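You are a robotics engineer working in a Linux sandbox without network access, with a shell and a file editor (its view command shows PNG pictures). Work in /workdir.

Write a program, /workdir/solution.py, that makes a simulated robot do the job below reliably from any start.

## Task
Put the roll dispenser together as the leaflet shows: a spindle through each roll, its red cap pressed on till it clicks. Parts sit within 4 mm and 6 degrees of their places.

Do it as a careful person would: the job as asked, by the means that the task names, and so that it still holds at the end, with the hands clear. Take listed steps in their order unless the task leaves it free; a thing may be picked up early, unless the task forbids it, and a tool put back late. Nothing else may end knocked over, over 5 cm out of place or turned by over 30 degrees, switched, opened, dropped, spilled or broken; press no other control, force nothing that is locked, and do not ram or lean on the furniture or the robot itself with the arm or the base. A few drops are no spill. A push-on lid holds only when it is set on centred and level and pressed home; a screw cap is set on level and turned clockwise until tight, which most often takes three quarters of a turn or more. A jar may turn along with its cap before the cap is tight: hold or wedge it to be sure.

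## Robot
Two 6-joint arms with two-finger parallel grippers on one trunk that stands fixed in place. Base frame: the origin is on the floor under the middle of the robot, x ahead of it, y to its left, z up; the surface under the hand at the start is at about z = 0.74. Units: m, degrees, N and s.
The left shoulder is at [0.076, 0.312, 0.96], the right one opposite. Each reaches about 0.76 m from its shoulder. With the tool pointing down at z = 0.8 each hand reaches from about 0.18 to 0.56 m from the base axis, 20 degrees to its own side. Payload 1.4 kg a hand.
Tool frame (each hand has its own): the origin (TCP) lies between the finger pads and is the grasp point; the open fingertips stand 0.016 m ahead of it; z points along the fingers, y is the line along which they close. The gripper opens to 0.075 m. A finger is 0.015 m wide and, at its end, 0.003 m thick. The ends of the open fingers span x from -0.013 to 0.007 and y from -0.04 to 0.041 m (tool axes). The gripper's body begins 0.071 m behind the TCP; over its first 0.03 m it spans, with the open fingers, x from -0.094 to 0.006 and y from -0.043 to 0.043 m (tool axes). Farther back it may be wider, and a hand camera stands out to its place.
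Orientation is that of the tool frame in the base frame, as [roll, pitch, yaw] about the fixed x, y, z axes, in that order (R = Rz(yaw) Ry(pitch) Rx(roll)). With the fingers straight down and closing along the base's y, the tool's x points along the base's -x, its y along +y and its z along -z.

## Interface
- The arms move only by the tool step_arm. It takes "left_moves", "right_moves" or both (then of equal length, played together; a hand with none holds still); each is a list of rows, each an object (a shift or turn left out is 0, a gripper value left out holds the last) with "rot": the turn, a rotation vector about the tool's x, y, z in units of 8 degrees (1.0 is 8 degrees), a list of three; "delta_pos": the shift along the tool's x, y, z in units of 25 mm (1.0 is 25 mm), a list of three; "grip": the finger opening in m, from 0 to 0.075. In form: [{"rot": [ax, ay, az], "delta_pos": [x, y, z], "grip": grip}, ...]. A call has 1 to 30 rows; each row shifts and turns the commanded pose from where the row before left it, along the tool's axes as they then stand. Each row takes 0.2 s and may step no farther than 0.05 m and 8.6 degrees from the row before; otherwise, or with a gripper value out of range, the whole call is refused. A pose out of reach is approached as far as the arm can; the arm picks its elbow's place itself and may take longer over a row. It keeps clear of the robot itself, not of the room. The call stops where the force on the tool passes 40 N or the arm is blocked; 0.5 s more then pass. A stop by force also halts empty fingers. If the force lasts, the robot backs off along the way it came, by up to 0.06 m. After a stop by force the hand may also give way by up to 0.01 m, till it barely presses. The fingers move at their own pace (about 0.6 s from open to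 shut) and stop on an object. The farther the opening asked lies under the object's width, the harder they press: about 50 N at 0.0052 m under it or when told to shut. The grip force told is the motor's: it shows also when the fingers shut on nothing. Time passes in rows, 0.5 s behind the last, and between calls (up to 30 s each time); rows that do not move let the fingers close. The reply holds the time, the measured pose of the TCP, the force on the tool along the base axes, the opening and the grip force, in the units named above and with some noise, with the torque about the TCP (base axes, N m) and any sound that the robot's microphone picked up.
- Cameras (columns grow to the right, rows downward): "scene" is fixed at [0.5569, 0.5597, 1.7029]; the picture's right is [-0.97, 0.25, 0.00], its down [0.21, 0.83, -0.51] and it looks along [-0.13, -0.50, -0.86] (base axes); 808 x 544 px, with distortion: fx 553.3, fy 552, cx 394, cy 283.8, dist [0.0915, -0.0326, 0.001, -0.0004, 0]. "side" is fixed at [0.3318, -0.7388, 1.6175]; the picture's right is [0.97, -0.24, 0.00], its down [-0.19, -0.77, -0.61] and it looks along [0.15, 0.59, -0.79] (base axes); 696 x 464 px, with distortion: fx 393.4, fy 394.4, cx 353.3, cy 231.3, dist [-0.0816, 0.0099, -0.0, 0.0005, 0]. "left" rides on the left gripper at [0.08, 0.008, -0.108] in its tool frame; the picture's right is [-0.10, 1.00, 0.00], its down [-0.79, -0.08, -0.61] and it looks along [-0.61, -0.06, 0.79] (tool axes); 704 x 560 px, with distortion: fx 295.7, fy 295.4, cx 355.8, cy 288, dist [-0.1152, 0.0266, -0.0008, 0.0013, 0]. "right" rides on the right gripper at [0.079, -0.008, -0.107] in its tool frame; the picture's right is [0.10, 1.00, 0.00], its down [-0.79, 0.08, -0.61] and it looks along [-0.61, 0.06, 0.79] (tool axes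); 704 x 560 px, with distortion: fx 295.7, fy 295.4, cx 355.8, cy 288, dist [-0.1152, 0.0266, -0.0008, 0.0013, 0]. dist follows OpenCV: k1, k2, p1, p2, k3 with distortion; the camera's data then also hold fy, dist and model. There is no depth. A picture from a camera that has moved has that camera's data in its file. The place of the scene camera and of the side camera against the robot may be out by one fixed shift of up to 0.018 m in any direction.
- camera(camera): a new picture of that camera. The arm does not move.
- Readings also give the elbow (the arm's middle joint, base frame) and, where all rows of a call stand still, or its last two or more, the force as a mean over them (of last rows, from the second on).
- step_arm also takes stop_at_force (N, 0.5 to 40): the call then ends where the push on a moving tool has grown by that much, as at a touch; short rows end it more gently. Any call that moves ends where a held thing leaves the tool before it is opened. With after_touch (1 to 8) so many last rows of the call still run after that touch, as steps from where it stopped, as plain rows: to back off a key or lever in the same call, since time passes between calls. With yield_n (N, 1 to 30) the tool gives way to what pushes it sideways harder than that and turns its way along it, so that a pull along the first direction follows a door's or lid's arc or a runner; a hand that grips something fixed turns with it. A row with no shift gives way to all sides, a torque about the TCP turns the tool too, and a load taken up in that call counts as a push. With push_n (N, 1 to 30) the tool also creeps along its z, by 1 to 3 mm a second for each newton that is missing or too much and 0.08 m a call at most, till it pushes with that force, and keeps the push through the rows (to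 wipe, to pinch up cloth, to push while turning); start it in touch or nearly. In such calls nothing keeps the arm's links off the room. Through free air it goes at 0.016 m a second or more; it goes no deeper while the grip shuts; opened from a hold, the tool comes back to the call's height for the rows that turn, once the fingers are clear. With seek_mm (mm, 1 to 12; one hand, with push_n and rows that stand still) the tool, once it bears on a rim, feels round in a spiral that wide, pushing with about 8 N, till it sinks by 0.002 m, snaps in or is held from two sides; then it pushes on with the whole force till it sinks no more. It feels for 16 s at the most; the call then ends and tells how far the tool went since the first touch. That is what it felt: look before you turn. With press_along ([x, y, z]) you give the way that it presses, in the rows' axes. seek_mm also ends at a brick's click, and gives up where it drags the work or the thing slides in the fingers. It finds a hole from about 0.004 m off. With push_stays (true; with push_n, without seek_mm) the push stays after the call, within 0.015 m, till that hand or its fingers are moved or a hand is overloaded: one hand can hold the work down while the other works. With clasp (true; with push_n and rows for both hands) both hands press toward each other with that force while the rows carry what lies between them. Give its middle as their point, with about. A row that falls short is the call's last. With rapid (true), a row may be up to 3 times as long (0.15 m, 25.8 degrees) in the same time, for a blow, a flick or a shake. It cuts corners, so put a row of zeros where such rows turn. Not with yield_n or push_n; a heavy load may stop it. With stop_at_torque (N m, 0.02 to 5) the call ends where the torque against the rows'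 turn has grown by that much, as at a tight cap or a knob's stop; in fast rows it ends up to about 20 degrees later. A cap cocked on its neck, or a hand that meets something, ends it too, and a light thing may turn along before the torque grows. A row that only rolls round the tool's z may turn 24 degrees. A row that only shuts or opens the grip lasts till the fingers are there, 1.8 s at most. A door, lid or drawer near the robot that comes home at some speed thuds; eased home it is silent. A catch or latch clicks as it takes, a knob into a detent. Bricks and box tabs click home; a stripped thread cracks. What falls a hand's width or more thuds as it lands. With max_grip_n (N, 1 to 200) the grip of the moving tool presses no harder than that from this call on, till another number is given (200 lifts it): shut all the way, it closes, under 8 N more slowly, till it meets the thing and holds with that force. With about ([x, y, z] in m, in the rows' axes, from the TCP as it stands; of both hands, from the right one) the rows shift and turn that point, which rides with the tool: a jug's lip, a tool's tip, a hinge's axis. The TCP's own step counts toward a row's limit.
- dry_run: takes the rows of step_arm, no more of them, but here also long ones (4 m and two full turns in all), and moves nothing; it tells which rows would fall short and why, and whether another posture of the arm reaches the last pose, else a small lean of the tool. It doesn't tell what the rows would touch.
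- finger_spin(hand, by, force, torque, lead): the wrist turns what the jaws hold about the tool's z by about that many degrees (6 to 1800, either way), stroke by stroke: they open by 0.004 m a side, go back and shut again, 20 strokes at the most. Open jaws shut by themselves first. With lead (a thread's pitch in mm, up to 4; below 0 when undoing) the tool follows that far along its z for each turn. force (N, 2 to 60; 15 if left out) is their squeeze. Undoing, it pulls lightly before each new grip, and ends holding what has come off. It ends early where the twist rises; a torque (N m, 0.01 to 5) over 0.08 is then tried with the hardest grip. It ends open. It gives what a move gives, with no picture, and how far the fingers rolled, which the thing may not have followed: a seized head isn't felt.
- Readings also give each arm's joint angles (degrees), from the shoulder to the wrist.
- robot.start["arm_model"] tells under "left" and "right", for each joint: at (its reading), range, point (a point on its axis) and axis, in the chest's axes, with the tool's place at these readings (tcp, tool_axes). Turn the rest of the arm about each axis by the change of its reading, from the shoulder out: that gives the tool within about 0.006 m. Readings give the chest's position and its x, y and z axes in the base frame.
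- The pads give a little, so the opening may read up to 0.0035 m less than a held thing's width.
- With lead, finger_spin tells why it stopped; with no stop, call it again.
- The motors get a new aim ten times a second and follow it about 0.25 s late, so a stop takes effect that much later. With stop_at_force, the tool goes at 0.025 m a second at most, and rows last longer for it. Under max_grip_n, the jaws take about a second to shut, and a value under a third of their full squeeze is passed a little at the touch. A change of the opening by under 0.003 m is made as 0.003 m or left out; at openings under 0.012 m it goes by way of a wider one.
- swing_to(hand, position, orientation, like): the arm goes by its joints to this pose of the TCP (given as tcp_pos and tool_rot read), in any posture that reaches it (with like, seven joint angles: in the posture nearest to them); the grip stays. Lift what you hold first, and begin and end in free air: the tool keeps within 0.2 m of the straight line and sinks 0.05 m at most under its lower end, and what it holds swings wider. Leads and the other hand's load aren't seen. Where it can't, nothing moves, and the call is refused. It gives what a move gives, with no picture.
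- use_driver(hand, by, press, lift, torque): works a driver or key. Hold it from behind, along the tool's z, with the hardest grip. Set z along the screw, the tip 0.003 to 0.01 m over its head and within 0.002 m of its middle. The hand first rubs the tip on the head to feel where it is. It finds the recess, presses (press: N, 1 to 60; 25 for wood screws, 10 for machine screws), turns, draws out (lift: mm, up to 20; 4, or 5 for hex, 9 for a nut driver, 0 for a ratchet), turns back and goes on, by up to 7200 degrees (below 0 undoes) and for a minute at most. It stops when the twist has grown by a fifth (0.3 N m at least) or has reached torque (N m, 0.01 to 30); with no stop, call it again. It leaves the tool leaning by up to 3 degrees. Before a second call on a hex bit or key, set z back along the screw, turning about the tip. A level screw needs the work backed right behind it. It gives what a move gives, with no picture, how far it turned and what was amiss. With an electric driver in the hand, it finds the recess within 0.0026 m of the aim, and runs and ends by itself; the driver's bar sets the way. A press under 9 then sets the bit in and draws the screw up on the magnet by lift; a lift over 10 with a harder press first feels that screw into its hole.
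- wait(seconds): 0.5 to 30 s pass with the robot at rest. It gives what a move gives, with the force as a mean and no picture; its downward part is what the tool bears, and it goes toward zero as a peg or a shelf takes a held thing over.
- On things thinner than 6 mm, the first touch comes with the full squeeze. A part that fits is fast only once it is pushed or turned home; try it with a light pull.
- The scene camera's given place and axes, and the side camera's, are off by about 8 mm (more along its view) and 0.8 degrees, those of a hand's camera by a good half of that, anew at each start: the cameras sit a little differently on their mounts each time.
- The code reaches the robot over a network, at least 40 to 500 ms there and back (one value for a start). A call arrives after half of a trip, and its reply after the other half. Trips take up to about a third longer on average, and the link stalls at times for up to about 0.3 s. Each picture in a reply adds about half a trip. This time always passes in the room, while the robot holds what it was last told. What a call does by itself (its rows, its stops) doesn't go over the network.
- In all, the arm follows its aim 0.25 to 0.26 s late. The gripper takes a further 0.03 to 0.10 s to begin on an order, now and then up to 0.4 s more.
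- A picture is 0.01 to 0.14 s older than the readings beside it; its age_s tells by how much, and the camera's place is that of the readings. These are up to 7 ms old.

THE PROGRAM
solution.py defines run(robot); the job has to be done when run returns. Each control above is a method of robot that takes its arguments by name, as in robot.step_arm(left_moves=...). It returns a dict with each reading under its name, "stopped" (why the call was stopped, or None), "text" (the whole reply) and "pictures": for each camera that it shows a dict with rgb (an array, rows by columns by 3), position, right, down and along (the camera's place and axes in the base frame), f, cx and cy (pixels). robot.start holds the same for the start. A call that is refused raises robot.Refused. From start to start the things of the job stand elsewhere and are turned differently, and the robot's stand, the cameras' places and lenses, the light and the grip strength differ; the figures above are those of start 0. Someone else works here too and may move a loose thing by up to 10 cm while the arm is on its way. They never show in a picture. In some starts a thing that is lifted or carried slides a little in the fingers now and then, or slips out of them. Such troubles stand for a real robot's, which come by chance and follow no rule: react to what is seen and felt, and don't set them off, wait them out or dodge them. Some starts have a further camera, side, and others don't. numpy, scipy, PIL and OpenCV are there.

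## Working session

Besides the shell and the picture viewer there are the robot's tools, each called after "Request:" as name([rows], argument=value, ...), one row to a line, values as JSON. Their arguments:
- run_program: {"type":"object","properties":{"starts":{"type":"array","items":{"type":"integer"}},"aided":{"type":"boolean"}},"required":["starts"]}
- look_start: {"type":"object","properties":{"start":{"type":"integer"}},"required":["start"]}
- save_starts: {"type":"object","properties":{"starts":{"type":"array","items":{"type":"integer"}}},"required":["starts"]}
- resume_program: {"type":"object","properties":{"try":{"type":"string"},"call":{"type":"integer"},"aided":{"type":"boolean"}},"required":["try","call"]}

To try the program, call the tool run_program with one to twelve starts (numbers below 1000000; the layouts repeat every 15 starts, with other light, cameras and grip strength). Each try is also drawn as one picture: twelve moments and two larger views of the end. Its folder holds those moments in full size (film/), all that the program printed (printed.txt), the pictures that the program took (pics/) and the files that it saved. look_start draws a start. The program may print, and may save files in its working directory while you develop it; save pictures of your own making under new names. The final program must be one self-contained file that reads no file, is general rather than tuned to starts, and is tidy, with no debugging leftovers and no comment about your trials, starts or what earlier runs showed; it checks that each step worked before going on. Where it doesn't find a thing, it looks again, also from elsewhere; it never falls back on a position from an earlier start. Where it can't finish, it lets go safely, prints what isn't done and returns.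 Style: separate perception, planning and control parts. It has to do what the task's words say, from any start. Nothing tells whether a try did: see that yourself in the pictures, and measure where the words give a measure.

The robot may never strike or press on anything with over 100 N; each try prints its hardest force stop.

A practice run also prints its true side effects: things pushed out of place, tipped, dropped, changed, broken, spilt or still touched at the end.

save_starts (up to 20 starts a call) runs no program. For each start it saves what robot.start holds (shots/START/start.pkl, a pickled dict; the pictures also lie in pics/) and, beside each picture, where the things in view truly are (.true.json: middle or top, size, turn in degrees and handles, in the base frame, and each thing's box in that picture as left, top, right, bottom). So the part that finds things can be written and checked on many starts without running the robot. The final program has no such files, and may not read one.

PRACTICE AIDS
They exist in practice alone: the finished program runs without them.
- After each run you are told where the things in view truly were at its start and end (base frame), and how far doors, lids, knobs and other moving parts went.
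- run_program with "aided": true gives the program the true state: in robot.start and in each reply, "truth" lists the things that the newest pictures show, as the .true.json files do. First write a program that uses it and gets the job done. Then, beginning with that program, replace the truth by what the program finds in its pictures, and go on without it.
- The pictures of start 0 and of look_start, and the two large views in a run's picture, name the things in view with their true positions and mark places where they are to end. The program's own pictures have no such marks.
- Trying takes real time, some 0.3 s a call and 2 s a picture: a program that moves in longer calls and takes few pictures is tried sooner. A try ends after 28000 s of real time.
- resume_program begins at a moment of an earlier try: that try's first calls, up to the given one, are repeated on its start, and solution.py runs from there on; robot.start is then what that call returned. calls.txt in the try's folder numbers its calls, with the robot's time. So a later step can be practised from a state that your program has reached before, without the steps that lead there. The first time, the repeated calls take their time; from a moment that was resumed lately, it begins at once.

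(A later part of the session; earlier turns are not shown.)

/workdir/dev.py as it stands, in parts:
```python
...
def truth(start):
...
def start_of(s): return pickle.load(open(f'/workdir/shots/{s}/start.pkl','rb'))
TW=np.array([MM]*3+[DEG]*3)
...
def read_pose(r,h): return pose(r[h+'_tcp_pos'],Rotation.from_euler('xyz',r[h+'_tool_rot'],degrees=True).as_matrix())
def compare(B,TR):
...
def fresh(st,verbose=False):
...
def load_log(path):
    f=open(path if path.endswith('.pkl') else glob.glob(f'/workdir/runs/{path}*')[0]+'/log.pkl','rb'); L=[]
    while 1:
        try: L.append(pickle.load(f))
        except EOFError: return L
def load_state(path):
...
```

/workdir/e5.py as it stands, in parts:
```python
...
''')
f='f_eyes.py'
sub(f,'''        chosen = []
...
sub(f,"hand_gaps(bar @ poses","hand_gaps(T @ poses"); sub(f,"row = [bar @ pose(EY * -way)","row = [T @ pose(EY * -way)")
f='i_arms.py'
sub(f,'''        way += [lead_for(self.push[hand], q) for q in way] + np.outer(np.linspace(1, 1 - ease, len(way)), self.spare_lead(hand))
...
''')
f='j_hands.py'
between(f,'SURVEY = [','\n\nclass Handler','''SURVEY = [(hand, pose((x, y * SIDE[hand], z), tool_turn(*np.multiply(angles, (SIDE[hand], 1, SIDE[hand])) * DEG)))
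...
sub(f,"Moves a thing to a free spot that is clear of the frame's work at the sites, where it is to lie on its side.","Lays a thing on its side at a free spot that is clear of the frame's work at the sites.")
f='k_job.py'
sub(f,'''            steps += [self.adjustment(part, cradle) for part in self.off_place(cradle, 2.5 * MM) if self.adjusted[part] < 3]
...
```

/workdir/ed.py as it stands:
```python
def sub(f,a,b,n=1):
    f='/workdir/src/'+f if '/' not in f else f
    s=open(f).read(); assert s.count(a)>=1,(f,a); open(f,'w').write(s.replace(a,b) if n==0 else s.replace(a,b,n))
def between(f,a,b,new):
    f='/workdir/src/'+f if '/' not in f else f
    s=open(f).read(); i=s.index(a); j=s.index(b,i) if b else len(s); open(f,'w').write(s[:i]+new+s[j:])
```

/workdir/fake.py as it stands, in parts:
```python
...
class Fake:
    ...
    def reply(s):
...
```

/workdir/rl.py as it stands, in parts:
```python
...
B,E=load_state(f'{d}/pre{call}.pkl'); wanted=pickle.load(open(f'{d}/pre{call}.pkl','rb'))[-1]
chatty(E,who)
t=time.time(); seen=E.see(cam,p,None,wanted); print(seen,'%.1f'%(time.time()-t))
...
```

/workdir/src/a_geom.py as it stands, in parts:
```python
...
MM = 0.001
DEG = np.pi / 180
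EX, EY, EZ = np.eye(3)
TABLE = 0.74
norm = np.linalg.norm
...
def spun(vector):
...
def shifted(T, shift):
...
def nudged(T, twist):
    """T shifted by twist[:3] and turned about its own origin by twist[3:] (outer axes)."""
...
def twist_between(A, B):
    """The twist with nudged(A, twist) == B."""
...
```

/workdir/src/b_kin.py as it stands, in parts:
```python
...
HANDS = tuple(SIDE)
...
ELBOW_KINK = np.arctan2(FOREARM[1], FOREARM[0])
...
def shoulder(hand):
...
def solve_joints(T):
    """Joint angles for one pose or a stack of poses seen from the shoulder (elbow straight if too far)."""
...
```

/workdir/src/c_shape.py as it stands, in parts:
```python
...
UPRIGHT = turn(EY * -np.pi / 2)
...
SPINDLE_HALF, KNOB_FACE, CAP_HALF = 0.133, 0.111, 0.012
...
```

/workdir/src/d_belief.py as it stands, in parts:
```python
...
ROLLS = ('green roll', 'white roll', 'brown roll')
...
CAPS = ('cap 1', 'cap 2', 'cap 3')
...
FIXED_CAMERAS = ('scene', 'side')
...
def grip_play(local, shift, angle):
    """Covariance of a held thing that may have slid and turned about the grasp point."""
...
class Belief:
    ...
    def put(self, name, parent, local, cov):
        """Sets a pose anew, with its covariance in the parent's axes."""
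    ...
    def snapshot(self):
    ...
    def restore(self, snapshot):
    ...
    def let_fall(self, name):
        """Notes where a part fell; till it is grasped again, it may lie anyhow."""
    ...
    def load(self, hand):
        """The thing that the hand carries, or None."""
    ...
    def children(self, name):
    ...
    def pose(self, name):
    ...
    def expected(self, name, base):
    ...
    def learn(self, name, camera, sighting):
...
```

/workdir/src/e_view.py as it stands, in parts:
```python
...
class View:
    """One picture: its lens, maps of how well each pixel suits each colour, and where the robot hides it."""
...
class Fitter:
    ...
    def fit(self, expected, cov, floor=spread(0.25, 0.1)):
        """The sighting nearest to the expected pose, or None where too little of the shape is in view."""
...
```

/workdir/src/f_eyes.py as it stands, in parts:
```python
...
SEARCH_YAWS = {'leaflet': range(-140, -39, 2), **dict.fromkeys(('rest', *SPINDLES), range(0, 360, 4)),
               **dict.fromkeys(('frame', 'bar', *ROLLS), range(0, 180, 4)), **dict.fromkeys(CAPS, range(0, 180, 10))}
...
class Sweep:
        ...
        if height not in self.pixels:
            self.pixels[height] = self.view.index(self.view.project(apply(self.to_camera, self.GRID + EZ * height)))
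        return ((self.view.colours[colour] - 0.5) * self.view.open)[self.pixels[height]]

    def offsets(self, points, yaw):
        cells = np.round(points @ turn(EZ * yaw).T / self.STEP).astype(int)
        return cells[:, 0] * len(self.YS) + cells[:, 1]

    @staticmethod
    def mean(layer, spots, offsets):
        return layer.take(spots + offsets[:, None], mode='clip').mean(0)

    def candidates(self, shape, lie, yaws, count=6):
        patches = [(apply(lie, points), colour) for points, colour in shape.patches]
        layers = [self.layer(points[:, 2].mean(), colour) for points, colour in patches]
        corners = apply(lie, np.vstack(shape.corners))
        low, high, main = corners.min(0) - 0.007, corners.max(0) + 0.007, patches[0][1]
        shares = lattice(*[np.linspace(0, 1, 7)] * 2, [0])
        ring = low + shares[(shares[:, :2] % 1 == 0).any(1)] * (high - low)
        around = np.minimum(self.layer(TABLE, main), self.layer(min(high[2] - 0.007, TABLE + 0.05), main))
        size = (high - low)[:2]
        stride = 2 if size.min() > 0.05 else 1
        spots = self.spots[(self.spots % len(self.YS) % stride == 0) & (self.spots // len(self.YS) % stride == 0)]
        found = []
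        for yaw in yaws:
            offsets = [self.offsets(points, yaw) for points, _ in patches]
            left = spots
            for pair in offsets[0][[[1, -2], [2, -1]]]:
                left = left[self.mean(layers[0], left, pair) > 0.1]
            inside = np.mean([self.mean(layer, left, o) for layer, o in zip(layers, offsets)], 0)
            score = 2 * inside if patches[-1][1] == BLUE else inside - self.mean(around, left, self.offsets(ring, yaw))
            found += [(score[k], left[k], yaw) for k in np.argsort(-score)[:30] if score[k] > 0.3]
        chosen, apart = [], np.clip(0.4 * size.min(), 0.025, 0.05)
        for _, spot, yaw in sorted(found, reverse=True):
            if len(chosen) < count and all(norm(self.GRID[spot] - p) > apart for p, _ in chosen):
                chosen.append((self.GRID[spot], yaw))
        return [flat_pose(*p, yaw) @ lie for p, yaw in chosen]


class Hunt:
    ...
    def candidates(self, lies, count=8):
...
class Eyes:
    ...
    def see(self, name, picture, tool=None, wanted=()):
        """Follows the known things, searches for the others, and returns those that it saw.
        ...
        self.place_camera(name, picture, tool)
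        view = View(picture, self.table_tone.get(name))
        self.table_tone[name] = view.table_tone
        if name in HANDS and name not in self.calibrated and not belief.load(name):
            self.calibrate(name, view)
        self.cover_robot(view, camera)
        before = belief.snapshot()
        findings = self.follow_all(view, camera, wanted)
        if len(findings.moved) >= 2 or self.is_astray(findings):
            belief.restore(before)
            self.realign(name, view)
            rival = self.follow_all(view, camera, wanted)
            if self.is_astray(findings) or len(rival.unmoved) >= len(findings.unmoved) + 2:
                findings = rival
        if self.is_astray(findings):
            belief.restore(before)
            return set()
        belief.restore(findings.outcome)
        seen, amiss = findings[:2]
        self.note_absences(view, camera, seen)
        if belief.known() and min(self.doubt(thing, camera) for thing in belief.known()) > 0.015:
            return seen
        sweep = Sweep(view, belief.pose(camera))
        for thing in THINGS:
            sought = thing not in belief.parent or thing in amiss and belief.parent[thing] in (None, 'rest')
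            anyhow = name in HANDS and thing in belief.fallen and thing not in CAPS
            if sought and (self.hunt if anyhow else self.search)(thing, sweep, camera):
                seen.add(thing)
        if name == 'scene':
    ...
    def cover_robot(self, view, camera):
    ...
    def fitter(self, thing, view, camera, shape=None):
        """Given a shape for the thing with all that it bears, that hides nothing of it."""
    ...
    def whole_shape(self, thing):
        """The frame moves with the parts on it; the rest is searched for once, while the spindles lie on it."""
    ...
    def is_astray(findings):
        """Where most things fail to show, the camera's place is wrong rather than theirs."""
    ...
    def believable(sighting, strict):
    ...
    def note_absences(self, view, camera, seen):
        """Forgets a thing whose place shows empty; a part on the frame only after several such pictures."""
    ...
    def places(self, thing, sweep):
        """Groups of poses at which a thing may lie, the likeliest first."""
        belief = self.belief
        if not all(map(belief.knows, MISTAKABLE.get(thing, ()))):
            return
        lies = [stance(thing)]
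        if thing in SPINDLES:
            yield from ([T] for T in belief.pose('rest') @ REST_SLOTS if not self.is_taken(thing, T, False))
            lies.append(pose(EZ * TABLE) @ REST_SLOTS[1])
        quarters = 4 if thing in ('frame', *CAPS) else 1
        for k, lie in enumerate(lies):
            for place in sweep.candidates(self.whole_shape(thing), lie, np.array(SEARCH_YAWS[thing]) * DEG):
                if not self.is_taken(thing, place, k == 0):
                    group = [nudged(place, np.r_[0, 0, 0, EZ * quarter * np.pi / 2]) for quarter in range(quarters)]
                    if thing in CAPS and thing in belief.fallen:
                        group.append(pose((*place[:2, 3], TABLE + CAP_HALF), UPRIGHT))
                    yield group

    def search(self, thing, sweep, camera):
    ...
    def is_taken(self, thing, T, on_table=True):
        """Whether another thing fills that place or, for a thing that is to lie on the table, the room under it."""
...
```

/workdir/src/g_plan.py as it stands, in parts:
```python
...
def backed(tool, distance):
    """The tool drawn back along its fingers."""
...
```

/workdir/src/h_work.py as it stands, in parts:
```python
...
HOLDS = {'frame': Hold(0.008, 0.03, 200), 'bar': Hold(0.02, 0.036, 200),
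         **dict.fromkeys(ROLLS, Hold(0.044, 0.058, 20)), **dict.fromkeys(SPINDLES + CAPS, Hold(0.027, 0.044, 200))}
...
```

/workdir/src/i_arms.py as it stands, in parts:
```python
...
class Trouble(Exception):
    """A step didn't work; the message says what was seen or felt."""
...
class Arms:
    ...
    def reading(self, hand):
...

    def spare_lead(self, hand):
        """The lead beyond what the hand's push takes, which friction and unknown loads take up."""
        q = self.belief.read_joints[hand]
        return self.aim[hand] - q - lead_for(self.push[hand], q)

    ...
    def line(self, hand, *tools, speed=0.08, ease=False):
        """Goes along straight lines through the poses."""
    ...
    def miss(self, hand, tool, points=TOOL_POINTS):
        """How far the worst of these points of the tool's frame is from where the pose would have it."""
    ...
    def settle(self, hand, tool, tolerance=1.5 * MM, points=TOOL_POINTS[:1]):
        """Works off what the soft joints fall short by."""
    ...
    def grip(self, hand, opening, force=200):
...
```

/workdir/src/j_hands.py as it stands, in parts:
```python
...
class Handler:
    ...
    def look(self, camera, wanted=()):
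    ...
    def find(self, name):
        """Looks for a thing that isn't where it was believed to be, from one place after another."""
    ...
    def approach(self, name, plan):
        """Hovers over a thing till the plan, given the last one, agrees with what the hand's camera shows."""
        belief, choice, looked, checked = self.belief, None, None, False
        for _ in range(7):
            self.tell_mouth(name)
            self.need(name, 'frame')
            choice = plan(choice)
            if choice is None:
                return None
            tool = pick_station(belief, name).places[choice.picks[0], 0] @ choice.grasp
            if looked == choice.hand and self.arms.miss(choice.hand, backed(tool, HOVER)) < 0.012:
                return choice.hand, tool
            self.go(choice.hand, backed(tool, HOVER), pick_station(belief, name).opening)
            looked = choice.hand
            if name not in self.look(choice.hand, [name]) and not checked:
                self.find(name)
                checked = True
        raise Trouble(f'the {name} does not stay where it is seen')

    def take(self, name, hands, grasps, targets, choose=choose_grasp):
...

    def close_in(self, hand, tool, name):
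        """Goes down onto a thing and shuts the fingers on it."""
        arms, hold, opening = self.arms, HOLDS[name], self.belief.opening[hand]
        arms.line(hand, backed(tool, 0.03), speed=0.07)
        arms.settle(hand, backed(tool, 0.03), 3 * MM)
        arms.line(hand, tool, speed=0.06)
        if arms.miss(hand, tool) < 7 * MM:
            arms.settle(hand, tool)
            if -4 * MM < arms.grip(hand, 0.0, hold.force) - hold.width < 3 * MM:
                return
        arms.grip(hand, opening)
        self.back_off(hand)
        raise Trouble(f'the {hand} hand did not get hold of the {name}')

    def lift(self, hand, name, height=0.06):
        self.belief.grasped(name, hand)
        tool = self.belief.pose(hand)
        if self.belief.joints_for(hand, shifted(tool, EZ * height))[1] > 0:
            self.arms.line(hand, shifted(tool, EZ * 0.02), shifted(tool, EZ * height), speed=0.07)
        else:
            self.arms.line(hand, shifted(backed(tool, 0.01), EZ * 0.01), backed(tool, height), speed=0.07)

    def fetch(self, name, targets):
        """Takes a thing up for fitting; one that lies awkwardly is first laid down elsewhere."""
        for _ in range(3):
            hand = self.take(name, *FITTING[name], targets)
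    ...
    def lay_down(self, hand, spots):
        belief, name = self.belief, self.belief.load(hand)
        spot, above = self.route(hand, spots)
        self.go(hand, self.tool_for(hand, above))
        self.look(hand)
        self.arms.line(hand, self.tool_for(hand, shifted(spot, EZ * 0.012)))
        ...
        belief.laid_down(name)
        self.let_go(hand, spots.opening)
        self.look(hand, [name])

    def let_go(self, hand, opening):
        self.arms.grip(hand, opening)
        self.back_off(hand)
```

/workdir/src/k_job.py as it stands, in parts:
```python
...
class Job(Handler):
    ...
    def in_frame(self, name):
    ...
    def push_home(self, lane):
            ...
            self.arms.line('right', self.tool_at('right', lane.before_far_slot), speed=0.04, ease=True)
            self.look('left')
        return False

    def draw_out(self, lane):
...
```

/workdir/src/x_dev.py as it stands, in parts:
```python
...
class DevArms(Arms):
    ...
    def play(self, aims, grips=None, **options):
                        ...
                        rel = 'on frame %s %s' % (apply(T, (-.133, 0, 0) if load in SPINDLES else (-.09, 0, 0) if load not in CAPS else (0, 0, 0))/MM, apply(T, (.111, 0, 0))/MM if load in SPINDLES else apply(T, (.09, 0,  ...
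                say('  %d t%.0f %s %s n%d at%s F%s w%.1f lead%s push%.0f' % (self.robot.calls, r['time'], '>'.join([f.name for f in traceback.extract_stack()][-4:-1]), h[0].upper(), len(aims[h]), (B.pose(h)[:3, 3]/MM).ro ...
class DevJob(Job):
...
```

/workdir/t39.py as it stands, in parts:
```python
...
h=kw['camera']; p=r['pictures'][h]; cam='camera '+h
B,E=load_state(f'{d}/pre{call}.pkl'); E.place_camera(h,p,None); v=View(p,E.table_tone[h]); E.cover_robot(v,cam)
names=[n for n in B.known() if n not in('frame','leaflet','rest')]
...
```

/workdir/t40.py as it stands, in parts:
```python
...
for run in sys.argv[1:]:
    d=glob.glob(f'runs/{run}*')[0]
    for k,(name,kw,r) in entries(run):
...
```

```bash
cd /workdir; cat > t60.py <<'E'
import glob,re,collections
cnt=collections.Counter()
for f in sorted(glob.glob('runs/0[12]*/trace.txt')):
    if int(f[5:8])<13: continue
    L=open(f).read().split('\n'); step=''
    for i,l in enumerate(L):
        if l.startswith('===='): step=l[5:20]
        if 'close_in>grip' in l and 'close_in>grip' not in L[i-1]:
            k=0
            while 'close_in>settle' in L[i-1-k]: k+=1
            cnt[k]+=1
            if k>=3 or k==2:
                P=[list(map(int,re.search(r'at\[([^\]]*)\]',x)[1].split())) for x in L[i-1-k:i+1]]
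                F=re.search(r'F\[([^\]]*)\]',L[i-1])[1]
                if k>=3 or max(map(lambda s:abs(int(s)),F.split()))>8: print(f[5:16],l.split()[0],step,k,[tuple(b-a for a,b in zip(p,q)) for p,q in zip(P,P[1:])],F,re.search(r'w([\d.]+)',l[30:])[1])
print(cnt)
E
python3 t60.py
```

```text
015_start31 38 seat_roll(0,) a 3 [(0, -2, -4), (2, 1, 6), (-3, -1, -1), (1, 1, 2)] 4 3 0 44.5
015_start38 101 seat_roll(1,) a 3 [(3, 2, 5), (-4, -1, -7), (3, 1, 5), (2, 0, 3)]  6  3 -2 43.8
015_start41 37 place_frame() a 3 [(3, 1, 1), (-3, 0, -2), (2, 0, 1), (-1, 0, 1)]  2 -1 -1 7.9
015_start42 146 fit_spindle() a 3 [(3, -1, 0), (-3, 1, -1), (2, -1, 4), (1, 0, 0)] -4  1  0 27.0
015_start42 205 adjust('white r 3 [(1, -3, 2), (-4, 2, -2), (5, -2, 5), (-2, 0, -1)] -4  2  0 43.7
015_start42 299 fit_cap() after 3 [(-2, 0, -3), (0, -1, 3), (1, 1, 1), (0, 1, 2)]  2  0 -1 26.7
015_start44 225 fit_spindle() a 3 [(0, 3, -5), (-1, 0, 1), (2, -1, 4), (0, -1, -1)] -3  1  0 26.9
015_start44 366 fit_bar() after 3 [(2, 0, 1), (-1, 1, -1), (0, 0, 0), (1, 2, 1)]  3 -4  3 19.3
015_start55 295 fit_cap() after 3 [(3, 2, 3), (-2, -2, -3), (1, 2, 2), (0, 0, 1)] -3 -1  0 26.7
015_start55 355 fit_cap() after 3 [(4, 1, 1), (-1, -3, -3), (0, 1, 2), (-1, 0, 1)] -1 -3  0 26.7
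015_start55 394 fit_bar() after 3 [(3, -3, 2), (-1, 4, -2), (0, -1, 1), (1, -1, 3)]  0 -3  0 19.1
016_start45 51 place_frame() a 3 [(0, 0, 1), (2, 2, 4), (1, -2, -1), (-1, -1, -1)] -5 -2  1 44.3
016_start45 74 seat_roll(0,) a 3 [(-3, 0, -2), (1, 1, 4), (-2, 0, -4), (0, 0, 1)]  6 -2  2 44.3
016_start45 177 seat_roll(1,) a 3 [(0, 0, -1), (-3, 0, 1), (4, 1, 4), (0, 0, -1)] -5  0  0 27.0
016_start45 197 seat_roll(1,) a 3 [(5, 3, -1), (-3, 0, -2), (1, -1, 1), (0, 1, 0)] 0 0 0 26.7
016_start51 37 place_frame() a 3 [(1, 0, -1), (-2, 1, -2), (0, -1, 1), (0, 0, 0)]  0  0 -1 7.9
016_start52 83 seat_roll(0,) a 3 [(-2, 0, -3), (3, 0, 2), (-2, -1, -3), (-1, 0, 0)] 2 0 2 44.1
016_start54 152 seat_roll(2,) a 3 [(2, -3, -1), (-3, 2, -1), (0, -1, 1), (0, 0, 2)] -1  0  0 27.0
016_start58 115 seat_roll(0,) a 3 [(-2, 1, -5), (4, -2, 5), (-4, 2, -3), (1, 0, 1)]  2 -1  0 26.8
018_start61 24 place_frame() a 3 [(-3, 2, -4), (4, -1, 3), (0, 1, 2), (-1, 0, -1)] 1 0 0 8.0
018_start61 225 fit_spindle() a 3 [(5, -1, 0), (-4, 0, -1), (1, -1, 0), (0, 0, 0)] -1  0 -1 26.8
018_start61 452 fit_bar() after 3 [(1, 1, 0), (-2, 0, 0), (1, -1, 2), (0, 0, 0)] -2  1 -1 19.2
018_start67 39 place_frame() a 3 [(-1, -1, -1), (-2, 1, -1), (1, -1, 1), (-1, 1, 1)]  6 -2 -2 7.8
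018_start67 271 fit_cap() after 3 [(0, 1, 0), (0, 0, 0), (2, 0, 0), (0, 0, 0)] -3 -1  1 26.7
018_start67 419 fit_cap() after 3 [(1, 0, 1), (3, 0, 3), (-2, -1, -3), (-1, 0, 2)] -4  0  0 26.7
018_start67 465 fit_bar() after 3 [(2, 1, 0), (-2, 0, -2), (1, 0, 1), (1, 1, 0)]  0 -1  0 19.0
018_start68 228 fit_cap() after 3 [(-2, -2, -1), (2, 1, 3), (-2, 0, -2), (1, 0, 2)]  3  4 -1 26.9
018_start69 23 place_frame() a 3 [(-3, 0, -2), (3, 0, 4), (-3, 0, -2), (0, 0, 0)]  2  0 -1 7.8
018_start73 24 place_frame() a 3 [(0, -1, -2), (1, 0, -1), (0, 1, 1), (1, -1, 1)] 3 0 0 44.0
018_start73 85 seat_roll(2,) a 3 [(-2, -1, -4), (3, 1, 0), (-2, -1, 0), (2, 1, 4)]  4  2 -1 44.4
019_start75 176 fit_spindle() a 3 [(0, 0, -4), (-1, 1, -2), (3, -2, 4), (0, 1, 1)] -2  1  1 26.8
019_start75 201 fit_spindle() a 3 [(-2, 3, -5), (4, -1, 4), (-3, 1, -1), (0, 0, 0)] -3  1  1 26.8
019_start75 237 fit_spindle() a 3 [(2, -1, 1), (-3, 0, 0), (2, -1, 2), (-1, 1, 0)]  4 -2 -1 26.8
019_start75 279 fit_cap() after 3 [(1, -1, -1), (-1, -1, -1), (1, 0, 1), (0, 0, 1)] -1  0  0 26.8
019_start86 122 adjust('white r 3 [(2, 1, -1), (-1, -2, 0), (-1, 1, 1), (2, 0, 1)]  1  0 -1 43.8
020_start77 230 fit_spindle() a 3 [(0, 2, -3), (0, 0, 0), (2, -2, 3), (0, -1, 0)] -2  2  0 26.9
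020_start77 317 fit_cap() after 3 [(0, -2, -3), (3, 1, 1), (-1, -1, 0), (-1, 0, 0)] 4 2 1 26.9
020_start80 266 fit_cap() after 3 [(-1, -1, -1), (-1, 0, -1), (0, 0, -1), (-8, 0, -1)] -1 13 25 27.6
020_start80 420 fit_cap() after 2 [(0, 2, 0), (0, -1, 0), (4, -1, 1)] -16   4  26 28.8
020_start81 378 fit_bar() after 3 [(-1, 0, -5), (-3, 1, -4), (6, 0, 8), (3, 1, 5)] -6  0  0 19.5
020_start85 227 fit_spindle() a 3 [(3, 2, 2), (-5, 0, -2), (3, 0, 2), (1, 0, 0)] 0 0 0 26.9
020_start87 40 place_frame() a 3 [(-5, 0, -4), (-1, -1, -2), (3, 2, 7), (-1, -1, -2)] 3 1 0 7.9
020_start87 321 fit_cap() after 3 [(-1, 0, -2), (-4, 0, 1), (3, 1, 2), (-1, 0, 0)]  0  0 -1 26.8
020_start89 57 seat_roll(0,) a 3 [(1, -1, -2), (0, 0, 0), (-1, -1, 3), (0, -1, 1)]  3 -2 -1 43.7
Counter({0: 275, 1: 122, 3: 43, 2: 32})
```

```bash
cd /workdir; sed -n 1,30p src/b_kin.py; cat > t61.py <<'E'
from dev import *
import re
out=[]
for f in sorted(glob.glob('runs/0[12]*/trace.txt')):
    if int(f[5:8])<18: continue
    L=open(f).read().split('\n'); calls={}
    for i,l in enumerate(L):
        if 'close_in>grip' in l and 'close_in>grip' not in L[i-1]: calls[int(l.split()[0])]=l.split()[3]
    g=open(f.replace('trace.txt','log.pkl'),'rb'); k=-1
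    while 1:
        try: name,kw,r=pickle.load(g); k+=1
        except Exception: break
        if k+1 in calls:
            h={'L':'left','R':'right'}[calls[k+1]]
            T=read_pose(r,h); q=solve_joints(shifted(T,-shoulder(h)))
            out.append(((q[2]-ELBOW_KINK)/DEG,f[5:16],k,-np.array(r[h+'_wrist_force'])@T[:3,2]))
out.sort(); print(len(out))
for o in out[:22]: print('%.0f %s %d %.0f'%o, end=' | ')
print(); print(np.percentile([o[3] for o in out],[0,1,5,50,95,99,100]), sorted(round(o[3]) for o in out)[-6:])
E
python3 t61.py
```

```text
# ======================================================================================
# Kinematics
# ======================================================================================
SIDE = {'left': 1.0, 'right': -1.0}
HANDS = tuple(SIDE)
OTHER = {'left': 'right', 'right': 'left'}
SHOULDER_OFFSET, UPPER_ARM, FOREARM, WRIST_DROP = 0.02, 0.264, (0.245, 0.06), 0.074
ELBOW_KINK = np.arctan2(FOREARM[1], FOREARM[0])
WRIST_IN_TOOL = np.array([-0.044, 0.0, -0.1663])
TOOL_DOWN = np.diag([-1.0, 1.0, -1.0])
JOINT_LOW = np.array([-110, -60, 2, -88, -88, -118]) * DEG
JOINT_HIGH = np.array([110, 118, 175, 88, 88, 118]) * DEG
JOINT_STIFFNESS = np.array([200.0, 200.0, 200.0, 11.0, 11.0, 11.0])
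ARM_RADIUS, OPEN = 0.045, 0.075


def shoulder(hand):
    return np.array([0.06, 0.3 * SIDE[hand], 0.96])


def chain(q):
    """The tool's pose, and a point on and the direction of each joint's axis, seen from the shoulder."""
    R = turn(EZ * q[0])
    pitch_axis = R[:, 1]
    points = [np.zeros(3), R[:, 0] * SHOULDER_OFFSET]
    R = R @ turn(EY * q[1])
    points.append(points[-1] + R[:, 2] * UPPER_ARM)
    R = R @ turn(EY * (q[2] - np.pi / 2))
    points.append(points[-1] + R[:, 0] * FOREARM[0] + R[:, 2] * FOREARM[1])
    R = R @ turn(EY * (q[3] - np.pi / 2))
299
19 019_start86 416 2 | 19 020_start89 110 2 | 21 020_start81 377 2 | 21 020_start89 392 2 | 21 018_start73 310 3 | 21 018_start67 418 1 | 23 020_start81 68 0 | 25 020_start80 265 28 | 25 018_start64 215 4 | 25 018_start69 54 2 | 26 020_start87 310 2 | 26 020_start85 351 5 | 26 020_start77 381 1 | 26 018_start64 69 -2 | 27 020_start87 190 1 | 27 020_start81 334 1 | 27 020_start87 73 5 | 27 019_start75 89 4 | 28 019_start86 100 -2 | 28 020_start85 449 2 | 28 019_start72 50 4 | 29 020_start85 56 4 | 
[-3.28 -2.25 -0.91  0.98  3.28  4.75 27.64] [5, 5, 5, 5, 6, 28]
```

```bash
cd /workdir; python3 - <<'E'
from ed import *
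# 1: free places first
sub('f_eyes.py','def candidates(self, shape, lie, yaws, count=6):','def candidates(self, shape, lie, yaws, count):')
sub('f_eyes.py','''            for place in sweep.candidates(self.whole_shape(thing), lie, np.array(SEARCH_YAWS[thing]) * DEG):
                if not self.is_taken(thing, place, k == 0):
                    group = [nudged(place, np.r_[0, 0, 0, EZ * quarter * np.pi / 2]) for quarter in range(quarters)]
                    if thing in CAPS and thing in belief.fallen:
                        group.append(pose((*place[:2, 3], TABLE + CAP_HALF), UPRIGHT))
                    yield group
''','''            places = sweep.candidates(self.whole_shape(thing), lie, np.array(SEARCH_YAWS[thing]) * DEG, 18)
            for place in [place for place in places if not self.is_taken(thing, place, k == 0)][:6]:
                group = [nudged(place, np.r_[0, 0, 0, EZ * quarter * np.pi / 2]) for quarter in range(quarters)]
                if thing in CAPS and thing in belief.fallen:
                    group.append(pose((*place[:2, 3], TABLE + CAP_HALF), UPRIGHT))
                yield group
''')
# 2: realign
sub('f_eyes.py','''        if len(findings.moved) >= 2 or self.is_astray(findings):
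''','''        if len(findings.moved) >= 2 or self.is_astray(findings) or name in HANDS and findings.amiss:
''')
sub('f_eyes.py','''            if self.is_astray(findings) or len(rival.unmoved) >= len(findings.unmoved) + 2:
''','''            steady, more = len(rival.unmoved) - len(findings.unmoved), len(rival.seen) - len(findings.seen)
            if self.is_astray(findings) or steady >= 2 or steady >= 0 and more >= 2:
''')
# 3: press_cap
sub('k_job.py','''            self.look('left')
            x = self.in_frame(spindle)[0, 3]
''','''            seen = self.look('left', ['frame'])
            if name not in seen or not seen & {'frame', *belief.children('frame')}:
                break
            x = self.in_frame(spindle)[0, 3]
''')
# 5
sub('j_hands.py','''            if name not in self.look(choice.hand, [name]) and not checked:
                self.find(name)
''','''            if name not in self.look(choice.hand, [name]) and not checked:
                if name in CAPS:
                    belief.let_fall(name)
                self.find(name)
''')
sub('j_hands.py','''        self.let_go(hand, spots.opening)
        self.look(hand, [name])
''','''        self.let_go(hand, spots.opening)
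        if name not in self.look(hand, [name]):
            belief.let_fall(name)
            self.find(name)
''')
# 6
between('j_hands.py','    def close_in(self, hand, tool, name):','    def lift(self','''    def close_in(self, hand, tool, name):
        """Goes down onto a thing and shuts the fingers on it; where a finger lands on it, it aims anew from close by."""
        belief, arms, hold = self.belief, self.arms, HOLDS[name]
        place, opening, down = belief.pose(name)[:3, 3], belief.opening[hand], self.descend(hand, tool)
        if not down and name in self.look(hand, [name]) and norm(belief.pose(name)[:3, 3] - place) < 0.012:
            down = self.descend(hand, shifted(tool, belief.pose(name)[:3, 3] - place))
        if down and -4 * MM < arms.grip(hand, 0.0, hold.force) - hold.width < 3 * MM:
            return
        self.let_go(hand, opening)
        raise Trouble(f'the {hand} hand did not get hold of the {name}')

    def descend(self, hand, tool):
        """Returns whether the open fingers got down to the pose freely; if not, it draws them back a little."""
        arms, near = self.arms, backed(tool, 0.03)
        arms.line(hand, near, speed=0.07)
        arms.settle(hand, near, 3 * MM)
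        arms.line(hand, tool, speed=0.06)
        if arms.miss(hand, tool) < 7 * MM:
            arms.settle(hand, tool)
            if arms.thrust(hand) < 15:
                return True
        arms.line(hand, near, ease=True)
        return False

''')
sub('i_arms.py','''    def spare_lead(self, hand):''','''    def thrust(self, hand):
        """The force that pushes the tool back along its fingers."""
        return -self.reading(hand)[:3, 2] @ self.reply[f'{hand}_wrist_force']

    def spare_lead(self, hand):''')
E
grep -n "candidates(" src/*.py | cut -c1-150; awk 'length>120{print FILENAME": "FNR}' src/[a-l]*.py
python3 rl.py 020_start80 275 none; grep -h "LOOK.*by lay_down" runs/0[12]*/trace.txt | grep -c MISSED;  grep -h "LOOK.*by lay_down" runs/0[12]*/trace.txt | wc -l; cat fall.sh; ls *.py | tr '\n' ' '
```

```text
src/f_eyes.py:45:    def candidates(self, shape, lie, yaws, count):
src/f_eyes.py:90:    def candidates(self, lies, count=8):
src/f_eyes.py:361:            places = sweep.candidates(self.whole_shape(thing), lie, np.array(SEARCH_YAWS[thing]) * DEG, 18)
src/f_eyes.py:416:        places = hunt.candidates(lies) + sweep.candidates(belief.shapes[thing], stance(thing), yaws, 3)
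src/j_hands.py: 182
{'cap 1', 'bar'} 3.1
green roll [-2.35 76.68 35.01]
white roll [-2.04 15.54 35.39]
brown roll [ -1.65 -43.41  35.  ]
spindle 1 [ 2.66 75.06 36.68]
spindle 2 [ 2.3  15.83 36.41]
spindle 3 [  4.74 -43.45  36.7 ]
cap 2 [-128.15   16.76   33.97]
cap 3 [-127.32   76.86   33.47]
6
187
#!/bin/bash
# usage: fall.sh [jitter]
j=${1:-0}
(python3 fake.py 0 0.$j 2.$j 4.$j 6.$j 8.$j 10.$j 12.$j > f0.txt 2>&1 ) & python3 fake.py 0 1.$j 3.$j 5.$j 7.$j 9.$j 11.$j 13.$j 14.$j > f1.txt 2>&1; wait; grep -hv "put together" f0.txt f1.txt | cut -c1-330 | uniq -c
build.py crop.py dev.py e1.py e2.py e3.py e4.py e5.py ed.py fake.py lg.py mont.py pk.py rl.py solution.py t1.py t10.py t11.py t12.py t13.py t14.py t15.py t16.py t17.py t18.py t19.py t2.py t20.py t21.py t22.py t23.py t24.py t25.py t26.py t27.py t28.py t29.py t3.py t30.py t31.py t32.py t33.py t34.py t35.py t36.py t37.py t38.py t39.py t4.py t40.py t41.py t42.py t43.py t44.py t45.py t46.py t47.py t48.py t49.py t5.py t50.py t51.py t52.py t53.py t54.py t55.py t56.py t57.py t58.py t59.py t6.py t60.py t61.py t62.py t7.py t8.py t9.py top.py tr.py zoom.py 
```

```bash
cd /workdir; sed -i 's/^chatty(E,who)/wanted=os.environ["W"].split(",") if "W" in os.environ else wanted\nchatty(E,who)/' rl.py; W=frame python3 rl.py 020_start80 275 none | head -1; grep "LOOK.*by lay_down" runs/0[12]*/trace.txt | grep MISSED | cut -c1-250; python3 - <<'E'
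from ed import *
sub('j_hands.py','"""Goes down onto a thing and shuts the fingers on it; where a finger lands on it, it aims anew from close by."""','"""Goes down onto a thing and shuts the fingers on it; where a finger lands on it, it looks and aims anew."""')
E
for c in 17 18; do python3 rl.py 020_start87 $c none | head -1; done
```

```text
{'green roll', 'frame', 'bar', 'cap 2', 'cap 3', 'leaflet', 'cap 1'} 3.8
runs/020_start80/trace.txt:384 LOOK left by lay_down 2.6s frame:12,-10,2/1 c3:9,-6,2/-1 ['MISSED', 'cap 1']
runs/020_start80/trace.txt:531 LOOK left by lay_down 3.0s frame:8,-7,1/0 bar:10,-14,0/-4 c2:9,-6,-1/0 c3:10,-6,-1/-1 ['MISSED', 'cap 1'] ['LOST', 'cap 1']
runs/020_start80/trace.txt:664 LOOK left by lay_down 2.2s frame:9,-1,1/0 green:10,-2,0/0 c3:11,-3,-1/-1 ['MISSED', 'cap 1']
runs/020_start80/trace.txt:791 LOOK left by lay_down 0.9s  ['MISSED', 'cap 1']
runs/020_start80/trace.txt:884 LOOK left by lay_down 0.9s  ['MISSED', 'cap 1']
runs/020_start80/trace.txt:964 LOOK left by lay_down 0.8s  ['MISSED', 'cap 1']
{'green roll', 'cap 3', 'bar', 'rest', 'brown roll', 'spindle 1', 'cap 2', 'cap 1', 'white roll', 'spindle 3', 'spindle 2', 'leaflet', 'frame'} 1.3
{'bar', 'cap 1', 'frame', 'brown roll', 'cap 3', 'white roll', 'spindle 3', 'spindle 1', 'rest', 'spindle 2', 'cap 2', 'leaflet'} 1.5
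```

```bash
cd /workdir; cat > t63.py <<'E'
from dev import *
for s in map(int,sys.argv[1:]):
    st=start_of(s); B,E=fresh(st); t=time.time()
    for cam in (*[c for c in FIXED_CAMERAS if c in st['pictures']],*HANDS):
        E.see(cam,st['pictures'][cam],read_pose(st,cam) if cam in HANDS else None)
    print(s,compare(B,truth(s))[22:].lstrip('0123456789-) '),'%.0fs'%(time.time()-t))
E
(python3 t63.py 0 1 2 3 4 5 6 7 > a0.txt &  python3 t63.py 8 9 10 11 12 13 14 > a1.txt; wait); cat a0.txt a1.txt | cut -c1-170
```

```text
0 frame:3/0 rest:4/0 green:4/0 white:3/0 brown:1/0 bar:6/0 s1:4/0 s2:4/0 s3:4/0 c1:4/0 c2:3/-179 c3:3/0 17s
1 frame:2/0 rest:1/0 green:4/0 white:1/0 brown:3/0 bar:2/0 s1:0/0 s2:2/0 s3:2/0 c1:5/0 c2:4/0 c3:3/0 21s
2 frame:6/0 rest:7/0 green:5/0 white:4/0 brown:5/0 bar:7/0 s1:6/0 s2:7/0 s3:6/0 c1:4/0 c2:5/0 c3:5/-179 26s
3 frame:5/0 rest:4/0 green:7/0 white:8/0 brown:7/0 bar:5/0 s1:5/0 s2:5/0 s3:5/0 c1:8/2 c2:7/179 c3:8/-178 38s
4 frame:3/0 rest:1/0 green:4/0 white:5/0 brown:4/0 bar:2/0 s1:2/0 s2:2/0 s3:2/0 c1:6/0 c2:5/-176 c3:5/0 27s
5 frame:13/0 rest:11/0 green:15/0 white:15/0 brown:14/0 bar:11/0 s1:13/0 s2:11/0 s3:11/0 c1:15/0 c2:15/2 c3:14/0 19s
6 frame:8/0 rest:9/0 green:8/0 white:10/0 brown:9/0 bar:9/0 s1:10/0 s2:10/0 s3:9/0 c1:9/0 c2:8/-1 c3:8/0 22s
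7 frame:5/0 rest:4/0 green:6/0 white:8/0 brown:7/0 bar:3/0 s1:2/0 s2:3/0 s3:4/0 c1:8/0 c2:8/0 c3:7/-179 10s
8 frame:0/0 rest:2/0 green:0/0 white:3/0 brown:1/0 bar:3/0 s1:1/0 s2:1/0 s3:2/0 c1:1/0 c2:2/-178 c3:1/-178 21s
9 frame:12/0 rest:13/0 green:10/0 white:12/0 brown:11/0 bar:13/0 s1:13/0 s2:12/0 s3:12/0 c1:10/0 c2:10/0 c3:11/0 32s
10 frame:9/0 rest:11/0 green:7/0 white:7/0 brown:7/0 bar:11/0 s1:10/0 s2:10/0 s3:10/0 c1:6/0 c2:6/-178 c3:6/1 26s
11 frame:8/0 rest:10/0 green:7/0 white:8/0 brown:8/0 bar:11/0 s1:9/0 s2:9/0 s3:9/0 c1:7/-2 c2:7/-1 c3:7/1 20s
12 frame:6/-1 rest:6/0 green:1/0 white:4/-1 brown:0/-1 bar:- s1:7/0 s2:7/0 s3:7/0 c1:4/176 c2:2/-1 c3:1/178 36s
13 frame:6/0 rest:9/0 green:5/0 white:5/0 brown:4/0 bar:10/0 s1:11/0 s2:10/0 s3:10/0 c1:3/0 c2:4/0 c3:5/0 19s
14 frame:6/0 rest:5/0 green:7/0 white:8/0 brown:7/0 bar:4/0 s1:5/0 s2:5/0 s3:5/0 c1:9/-2 c2:8/0 c3:7/-1 17s
```

```bash
cd /workdir; (timeout 560 python3 t24.py 2 020_start77 020_start81 020_start85 > a0.txt 2>&1 & timeout 560 python3 t24.py 2 020_start87 020_start89 019_start86 > a1.txt 2>&1; wait); cat a0.txt a1.txt | cut -c1-200
```

```text
020_start77 36 left +  -  lost  ['green 25'] 5.1s
020_start77 111 left +  -  lost  ['s1 14'] 19.0s
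020_start77 118 left +  -  lost  ['s1 9'] 2.3s
020_start77 156 right +  -  lost  ['white 10'] 3.6s
020_start77 209 right +  -  lost  ['brown 7'] 3.6s
020_start77 266 right +  -  lost  ['green 5'] 3.5s
020_start77 386 right +  -  lost  ['bar 5'] 2.6s
020_start81 396 right +  -  lost  ['bar 5'] 2.2s
020_start85 105 left +  -  lost ['brown roll']  5.7s
122 looks 3.239227255836862 rss MB 160.056
020_start87 4 side + {'bar'} -  lost   2.6s
020_start87 16 side + {'bar'} -  lost   1.8s
020_start87 20 side + {'bar'} -  lost   3.1s
020_start87 135 right +  -  lost  ['brown 5'] 4.2s
020_start89 78 left +  -  lost  ['white 6'] 2.5s
020_start89 117 left +  -  lost  ['s1 7'] 2.5s
020_start89 123 left +  -  lost  ['s1 10', 's3 6'] 2.4s
020_start89 209 right +  -  lost  ['s3 5'] 1.1s
020_start89 241 right +  -  lost  ['s3 5'] 1.7s
020_start89 411 right +  -  lost  ['bar 5'] 2.0s
019_start86 281 left +  -  lost  ['rest 11'] 3.1s
019_start86 412 right +  -  lost  ['bar 63'] 2.2s
124 looks 3.380908877618851 rss MB 326.388
```

```bash
cd /workdir; grep -h "^111 LOOK" runs/020_start77/trace.txt | cut -c1-200; cat > t64.py <<'E'
from dev import *
def entry(d,call):
    f=open(d+'/log.pkl','rb')
    for k in range(call+1): e=pickle.load(f)
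    return e
for rc in sys.argv[1:]:
    run,call=rc.split(':'); call=int(call); d=glob.glob(f'runs/{run}*')[0]
    name,kw,r=entry(d,call); cam=kw['camera']; p=r['pictures'][cam]
    B,E=load_state(f'{d}/pre{call}.pkl'); wanted=pickle.load(open(f'{d}/pre{call}.pkl','rb'))[-1]
    seen=E.see(cam,p,None,wanted); load=B.load(cam); camera='camera '+cam
    view=View(p,E.table_tone[cam]); E.cover_robot(view,camera)
    F=E.fitter(load,view,camera); s0=F.fit(*B.expected(load,camera)); local=B.local[load]
    fm=lambda s:'n%d m%.2f c%.2f e%.0f sh%.2f en%.2f'%s[3:9] if s else None
    print(rc,load,load in seen,fm(s0)); res=[]; t=time.time()
    for shift,pitch in itertools.product((-0.06,-0.03,0,0.03,0.06),(-14,0,14)):
        T=spun(EY*pitch*DEG)@shifted(local,local[:3,0]*shift)
        B.put(load,cam,T,grip_play(T,(12,0.5,6),(1,6,1)))
        s=F.fit(*B.expected(load,camera))
        if s:
            L=B.local[camera]@s.pose; res.append((s.evidence,shift,pitch,s,(L[:3,3]-local[:3,3])/MM,np.arcsin(np.cross(local[:3,0],L[:3,0])[1])/DEG))
    for e,sh,pi,s,dd,a in sorted(res,key=lambda x:-x[0])[:3]: print('    ',sh,pi,fm(s),E.believable(s,True),dd.round(),round(a))
E
python3 t64.py 020_start85:91 016_start45:77 016_start52:67 018_start68:327 019_start72:37 020_start81:382
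```

```text
111 LOOK left by line_up 7.9s frame:-5,2,1/0 rest:-5,0,0/-1 green:-5,2,0/0 white:-4,2,0/0 brown:-5,2,0/0 s1:-7,0,13/21
020_start85:91 brown roll False n157 m0.46 c0.26 e8 sh0.64 en0.09
     -0.06 0 n137 m0.85 c0.72 e102 sh0.45 en0.98 True [-66.   0.  -2.] -1
     -0.03 0 n136 m0.78 c0.70 e85 sh0.45 en0.85 True [-65.   1.  -5.] -2
     -0.06 -14 n64 m0.50 c0.44 e11 sh0.27 en0.56 False [-59.  -0. -17.] -18
016_start45:77 green roll False n177 m0.74 c0.39 e102 sh0.69 en0.79
     0 0 n175 m0.89 c0.39 e143 sh0.69 en1.00 True [-1.  0. -4.] 0
     0 -14 n178 m0.70 c0.40 e90 sh0.70 en0.37 False [-2. -0. -4.] 0
     -0.03 0 n178 m0.70 c0.40 e90 sh0.70 en0.34 False [-2. -0. -4.] 0
016_start52:67 green roll False n140 m0.76 c0.44 e84 sh0.83 en1.00
     0.03 14 n140 m0.76 c0.44 e84 sh0.83 en1.00 False [ 1. -0. -3.] 0
     0 0 n140 m0.75 c0.45 e83 sh0.83 en1.00 False [ 1. -0. -3.] 0
     0 -14 n164 m0.49 c0.44 e30 sh0.82 en0.57 False [-1. -0. -7.] -4
018_start68:327 bar False n91 m0.89 c1.00 e68 sh0.66 en0.46
     0.03 -14 n91 m0.89 c1.00 e68 sh0.66 en0.42 False [0. 0. 1.] 0
     0 0 n89 m0.73 c0.99 e47 sh0.67 en0.53 True [ 2. -0. -2.] 1
     0 -14 n91 m0.69 c1.00 e41 sh0.67 en0.58 True [1. 0. 2.] 1
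019_start72:37 green roll False n215 m0.76 c0.54 e128 sh0.73 en0.70
     -0.03 -14 n215 m0.92 c0.51 e182 sh0.73 en0.99 True [ 0.  0. -1.] 0
     0 -14 n215 m0.92 c0.51 e182 sh0.73 en0.99 True [ 0.  0. -1.] 0
     -0.03 0 n216 m0.91 c0.51 e181 sh0.74 en0.98 True [ 0.  0. -1.] 0
020_start81:382 bar False n106 m0.80 c1.00 e67 sh0.71 en0.42
     0 0 n110 m0.64 c0.99 e41 sh0.71 en0.42 False [-4. -1.  1.] -3
     -0.03 0 n94 m0.54 c0.93 e23 sh0.74 en0.25 False [  7.  -2. -12.] 3
     -0.06 -14 n78 m0.53 c0.91 e18 sh0.51 en0.45 False [ 43.   0. -13.] -15
```

```bash
cd /workdir; python3 - <<'E'
from ed import *
sub('f_eyes.py','''        self.note_absences(view, camera, seen)
''','''        for load in {*ROLLS, 'bar'}.intersection(belief.children(name)) - seen:
            if self.follow_slid(load, view, camera):
                seen.add(load)
        self.note_absences(view, camera, seen)
''')
sub('f_eyes.py','''    @staticmethod
    def believable(sighting, strict):''','''    def follow_slid(self, thing, view, camera):
        """The same for a long load that has slid far in the fingers: it has to fit clearly better there."""
        belief, before = self.belief, self.belief.snapshot()
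        fitter, hand, local = self.fitter(thing, view, camera), belief.parent[thing], belief.local[thing]
        unslid = fitter.fit(*belief.expected(thing, camera))
        for pitch, shift in itertools.product((0, -14, 14), (-0.06, 0.06, -0.03, 0.03)):
            T = spun(EY * pitch * DEG) @ shifted(local, local[:3, 0] * shift)
            belief.put(thing, hand, T, grip_play(T, (12, 0.5, 6), (1, 6, 1)))
            sighting = fitter.fit(*belief.expected(thing, camera))
            if self.believable(sighting, True) and sighting.matched > max(0.72, unslid.matched + 0.15 if unslid else 0):
                belief.learn(thing, camera, sighting)
                return True
        belief.restore(before)
        return False

    @staticmethod
    def believable(sighting, strict):''')
E
awk 'length>120{print FILENAME": "FNR}' src/[a-l]*.py
cat > t65.py <<'E'
from dev import *
def entry(d,call):
    f=open(d+'/log.pkl','rb')
    for k in range(call+1): e=pickle.load(f)
    return e
for rc in sys.argv[1:]:
    run,call=rc.split(':'); call=int(call); d=glob.glob(f'runs/{run}*')[0]
    name,kw,r=entry(d,call); cam=kw['camera']; p=r['pictures'][cam]
    B,E=load_state(f'{d}/pre{call}.pkl'); wanted=pickle.load(open(f'{d}/pre{call}.pkl','rb'))[-1]; load=B.load(cam); a=B.local[load]
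    seen=E.see(cam,p,None,wanted); print(rc,load,load in seen,twist_between(a,B.local[load])/TW)
E
python3 t65.py 020_start85:91 016_start45:77 016_start52:67 018_start68:327 019_start72:37 020_start81:382; grep -n "def upright_grasp" -A12 src/*.py; grep -n "def keep_grasp" -A22 src/*.py
```

```text
020_start85:91 brown roll True [-66.2    0.28  -2.08  -0.05  -1.11  -0.16]
016_start45:77 green roll False [0. 0. 0. 0. 0. 0.]
016_start52:67 green roll False [0. 0. 0. 0. 0. 0.]
018_start68:327 bar False [0. 0. 0. 0. 0. 0.]
019_start72:37 green roll True [ 0.68  0.05 -0.87 -0.08  0.29 -0.19]
020_start81:382 bar False [0. 0. 0. 0. 0. 0.]
src/g_plan.py:253:def upright_grasp(local):
src/g_plan.py-254-    """The tool as seen from the round thing in it, rolled about the thing's axis till it stands above."""
src/g_plan.py-255-    grasp = inverse(local)
src/g_plan.py-256-    return spun(EX * -np.arctan2(grasp[1, 2], -grasp[2, 2])) @ grasp
src/g_plan.py:228:def keep_grasp(belief, hand, grasp, stations):
src/g_plan.py-229-    return choose_grasp(belief, [hand], one_grasp(grasp), stations, leeway=True)
src/g_plan.py-230-
src/g_plan.py-231-
src/g_plan.py-232-def grasps_of(alongs, pitches, depth, along_unit=30):
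src/g_plan.py-233-    """All grasps at these places (mm) and pitches (degrees); those in the middle and upright cost least."""
src/g_plan.py-234-    table = lattice(alongs, pitches, (0, 1))
src/g_plan.py-235-    poses = np.array([grasp_pose(along * MM, pitch * DEG, flip, depth) for along, pitch, flip in table])
src/g_plan.py-236-    return Grasps(poses, (table[:, 0] / along_unit) ** 2 + (table[:, 1] / 30) ** 2)
src/g_plan.py-237-
src/g_plan.py-238-
src/g_plan.py-239-def usual_grasps(grasps):
src/g_plan.py-240-    """The cheapest grasp of each orientation."""
src/g_plan.py-241-    poses = grasps.poses[np.argsort(grasps.costs)]
src/g_plan.py-242-    return poses[np.sort(np.unique(poses[:, :3, :3].round(3) + 0.0, axis=0, return_index=True)[1])]
src/g_plan.py-243-
src/g_plan.py-244-
src/g_plan.py-245-def round_station(rows, costs, opening, skip, most_lean, lifts=(0,)):
src/g_plan.py-246-    """Any of these rows of poses, with the hand leaning sideways by up to so many degrees, if need be a little high."""
src/g_plan.py-247-    table = lattice(range(len(rows)), np.linspace(-1, 1, 2 * (most_lean // 6) + 1) * most_lean, lifts)
src/g_plan.py-248-    places = [shifted(np.array(rows[int(k)]) @ spun(EX * lean * DEG), EZ * lift * MM) for k, lean, lift in table]
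src/g_plan.py-249-    extra = 2 * (table[:, 1] / max(most_lean, 1)) ** 2 + (table[:, 2] / 4) ** 2
src/g_plan.py-250-    return Station(np.array(places), np.array(costs)[table[:, 0].astype(int)] + extra, opening, skip)
```

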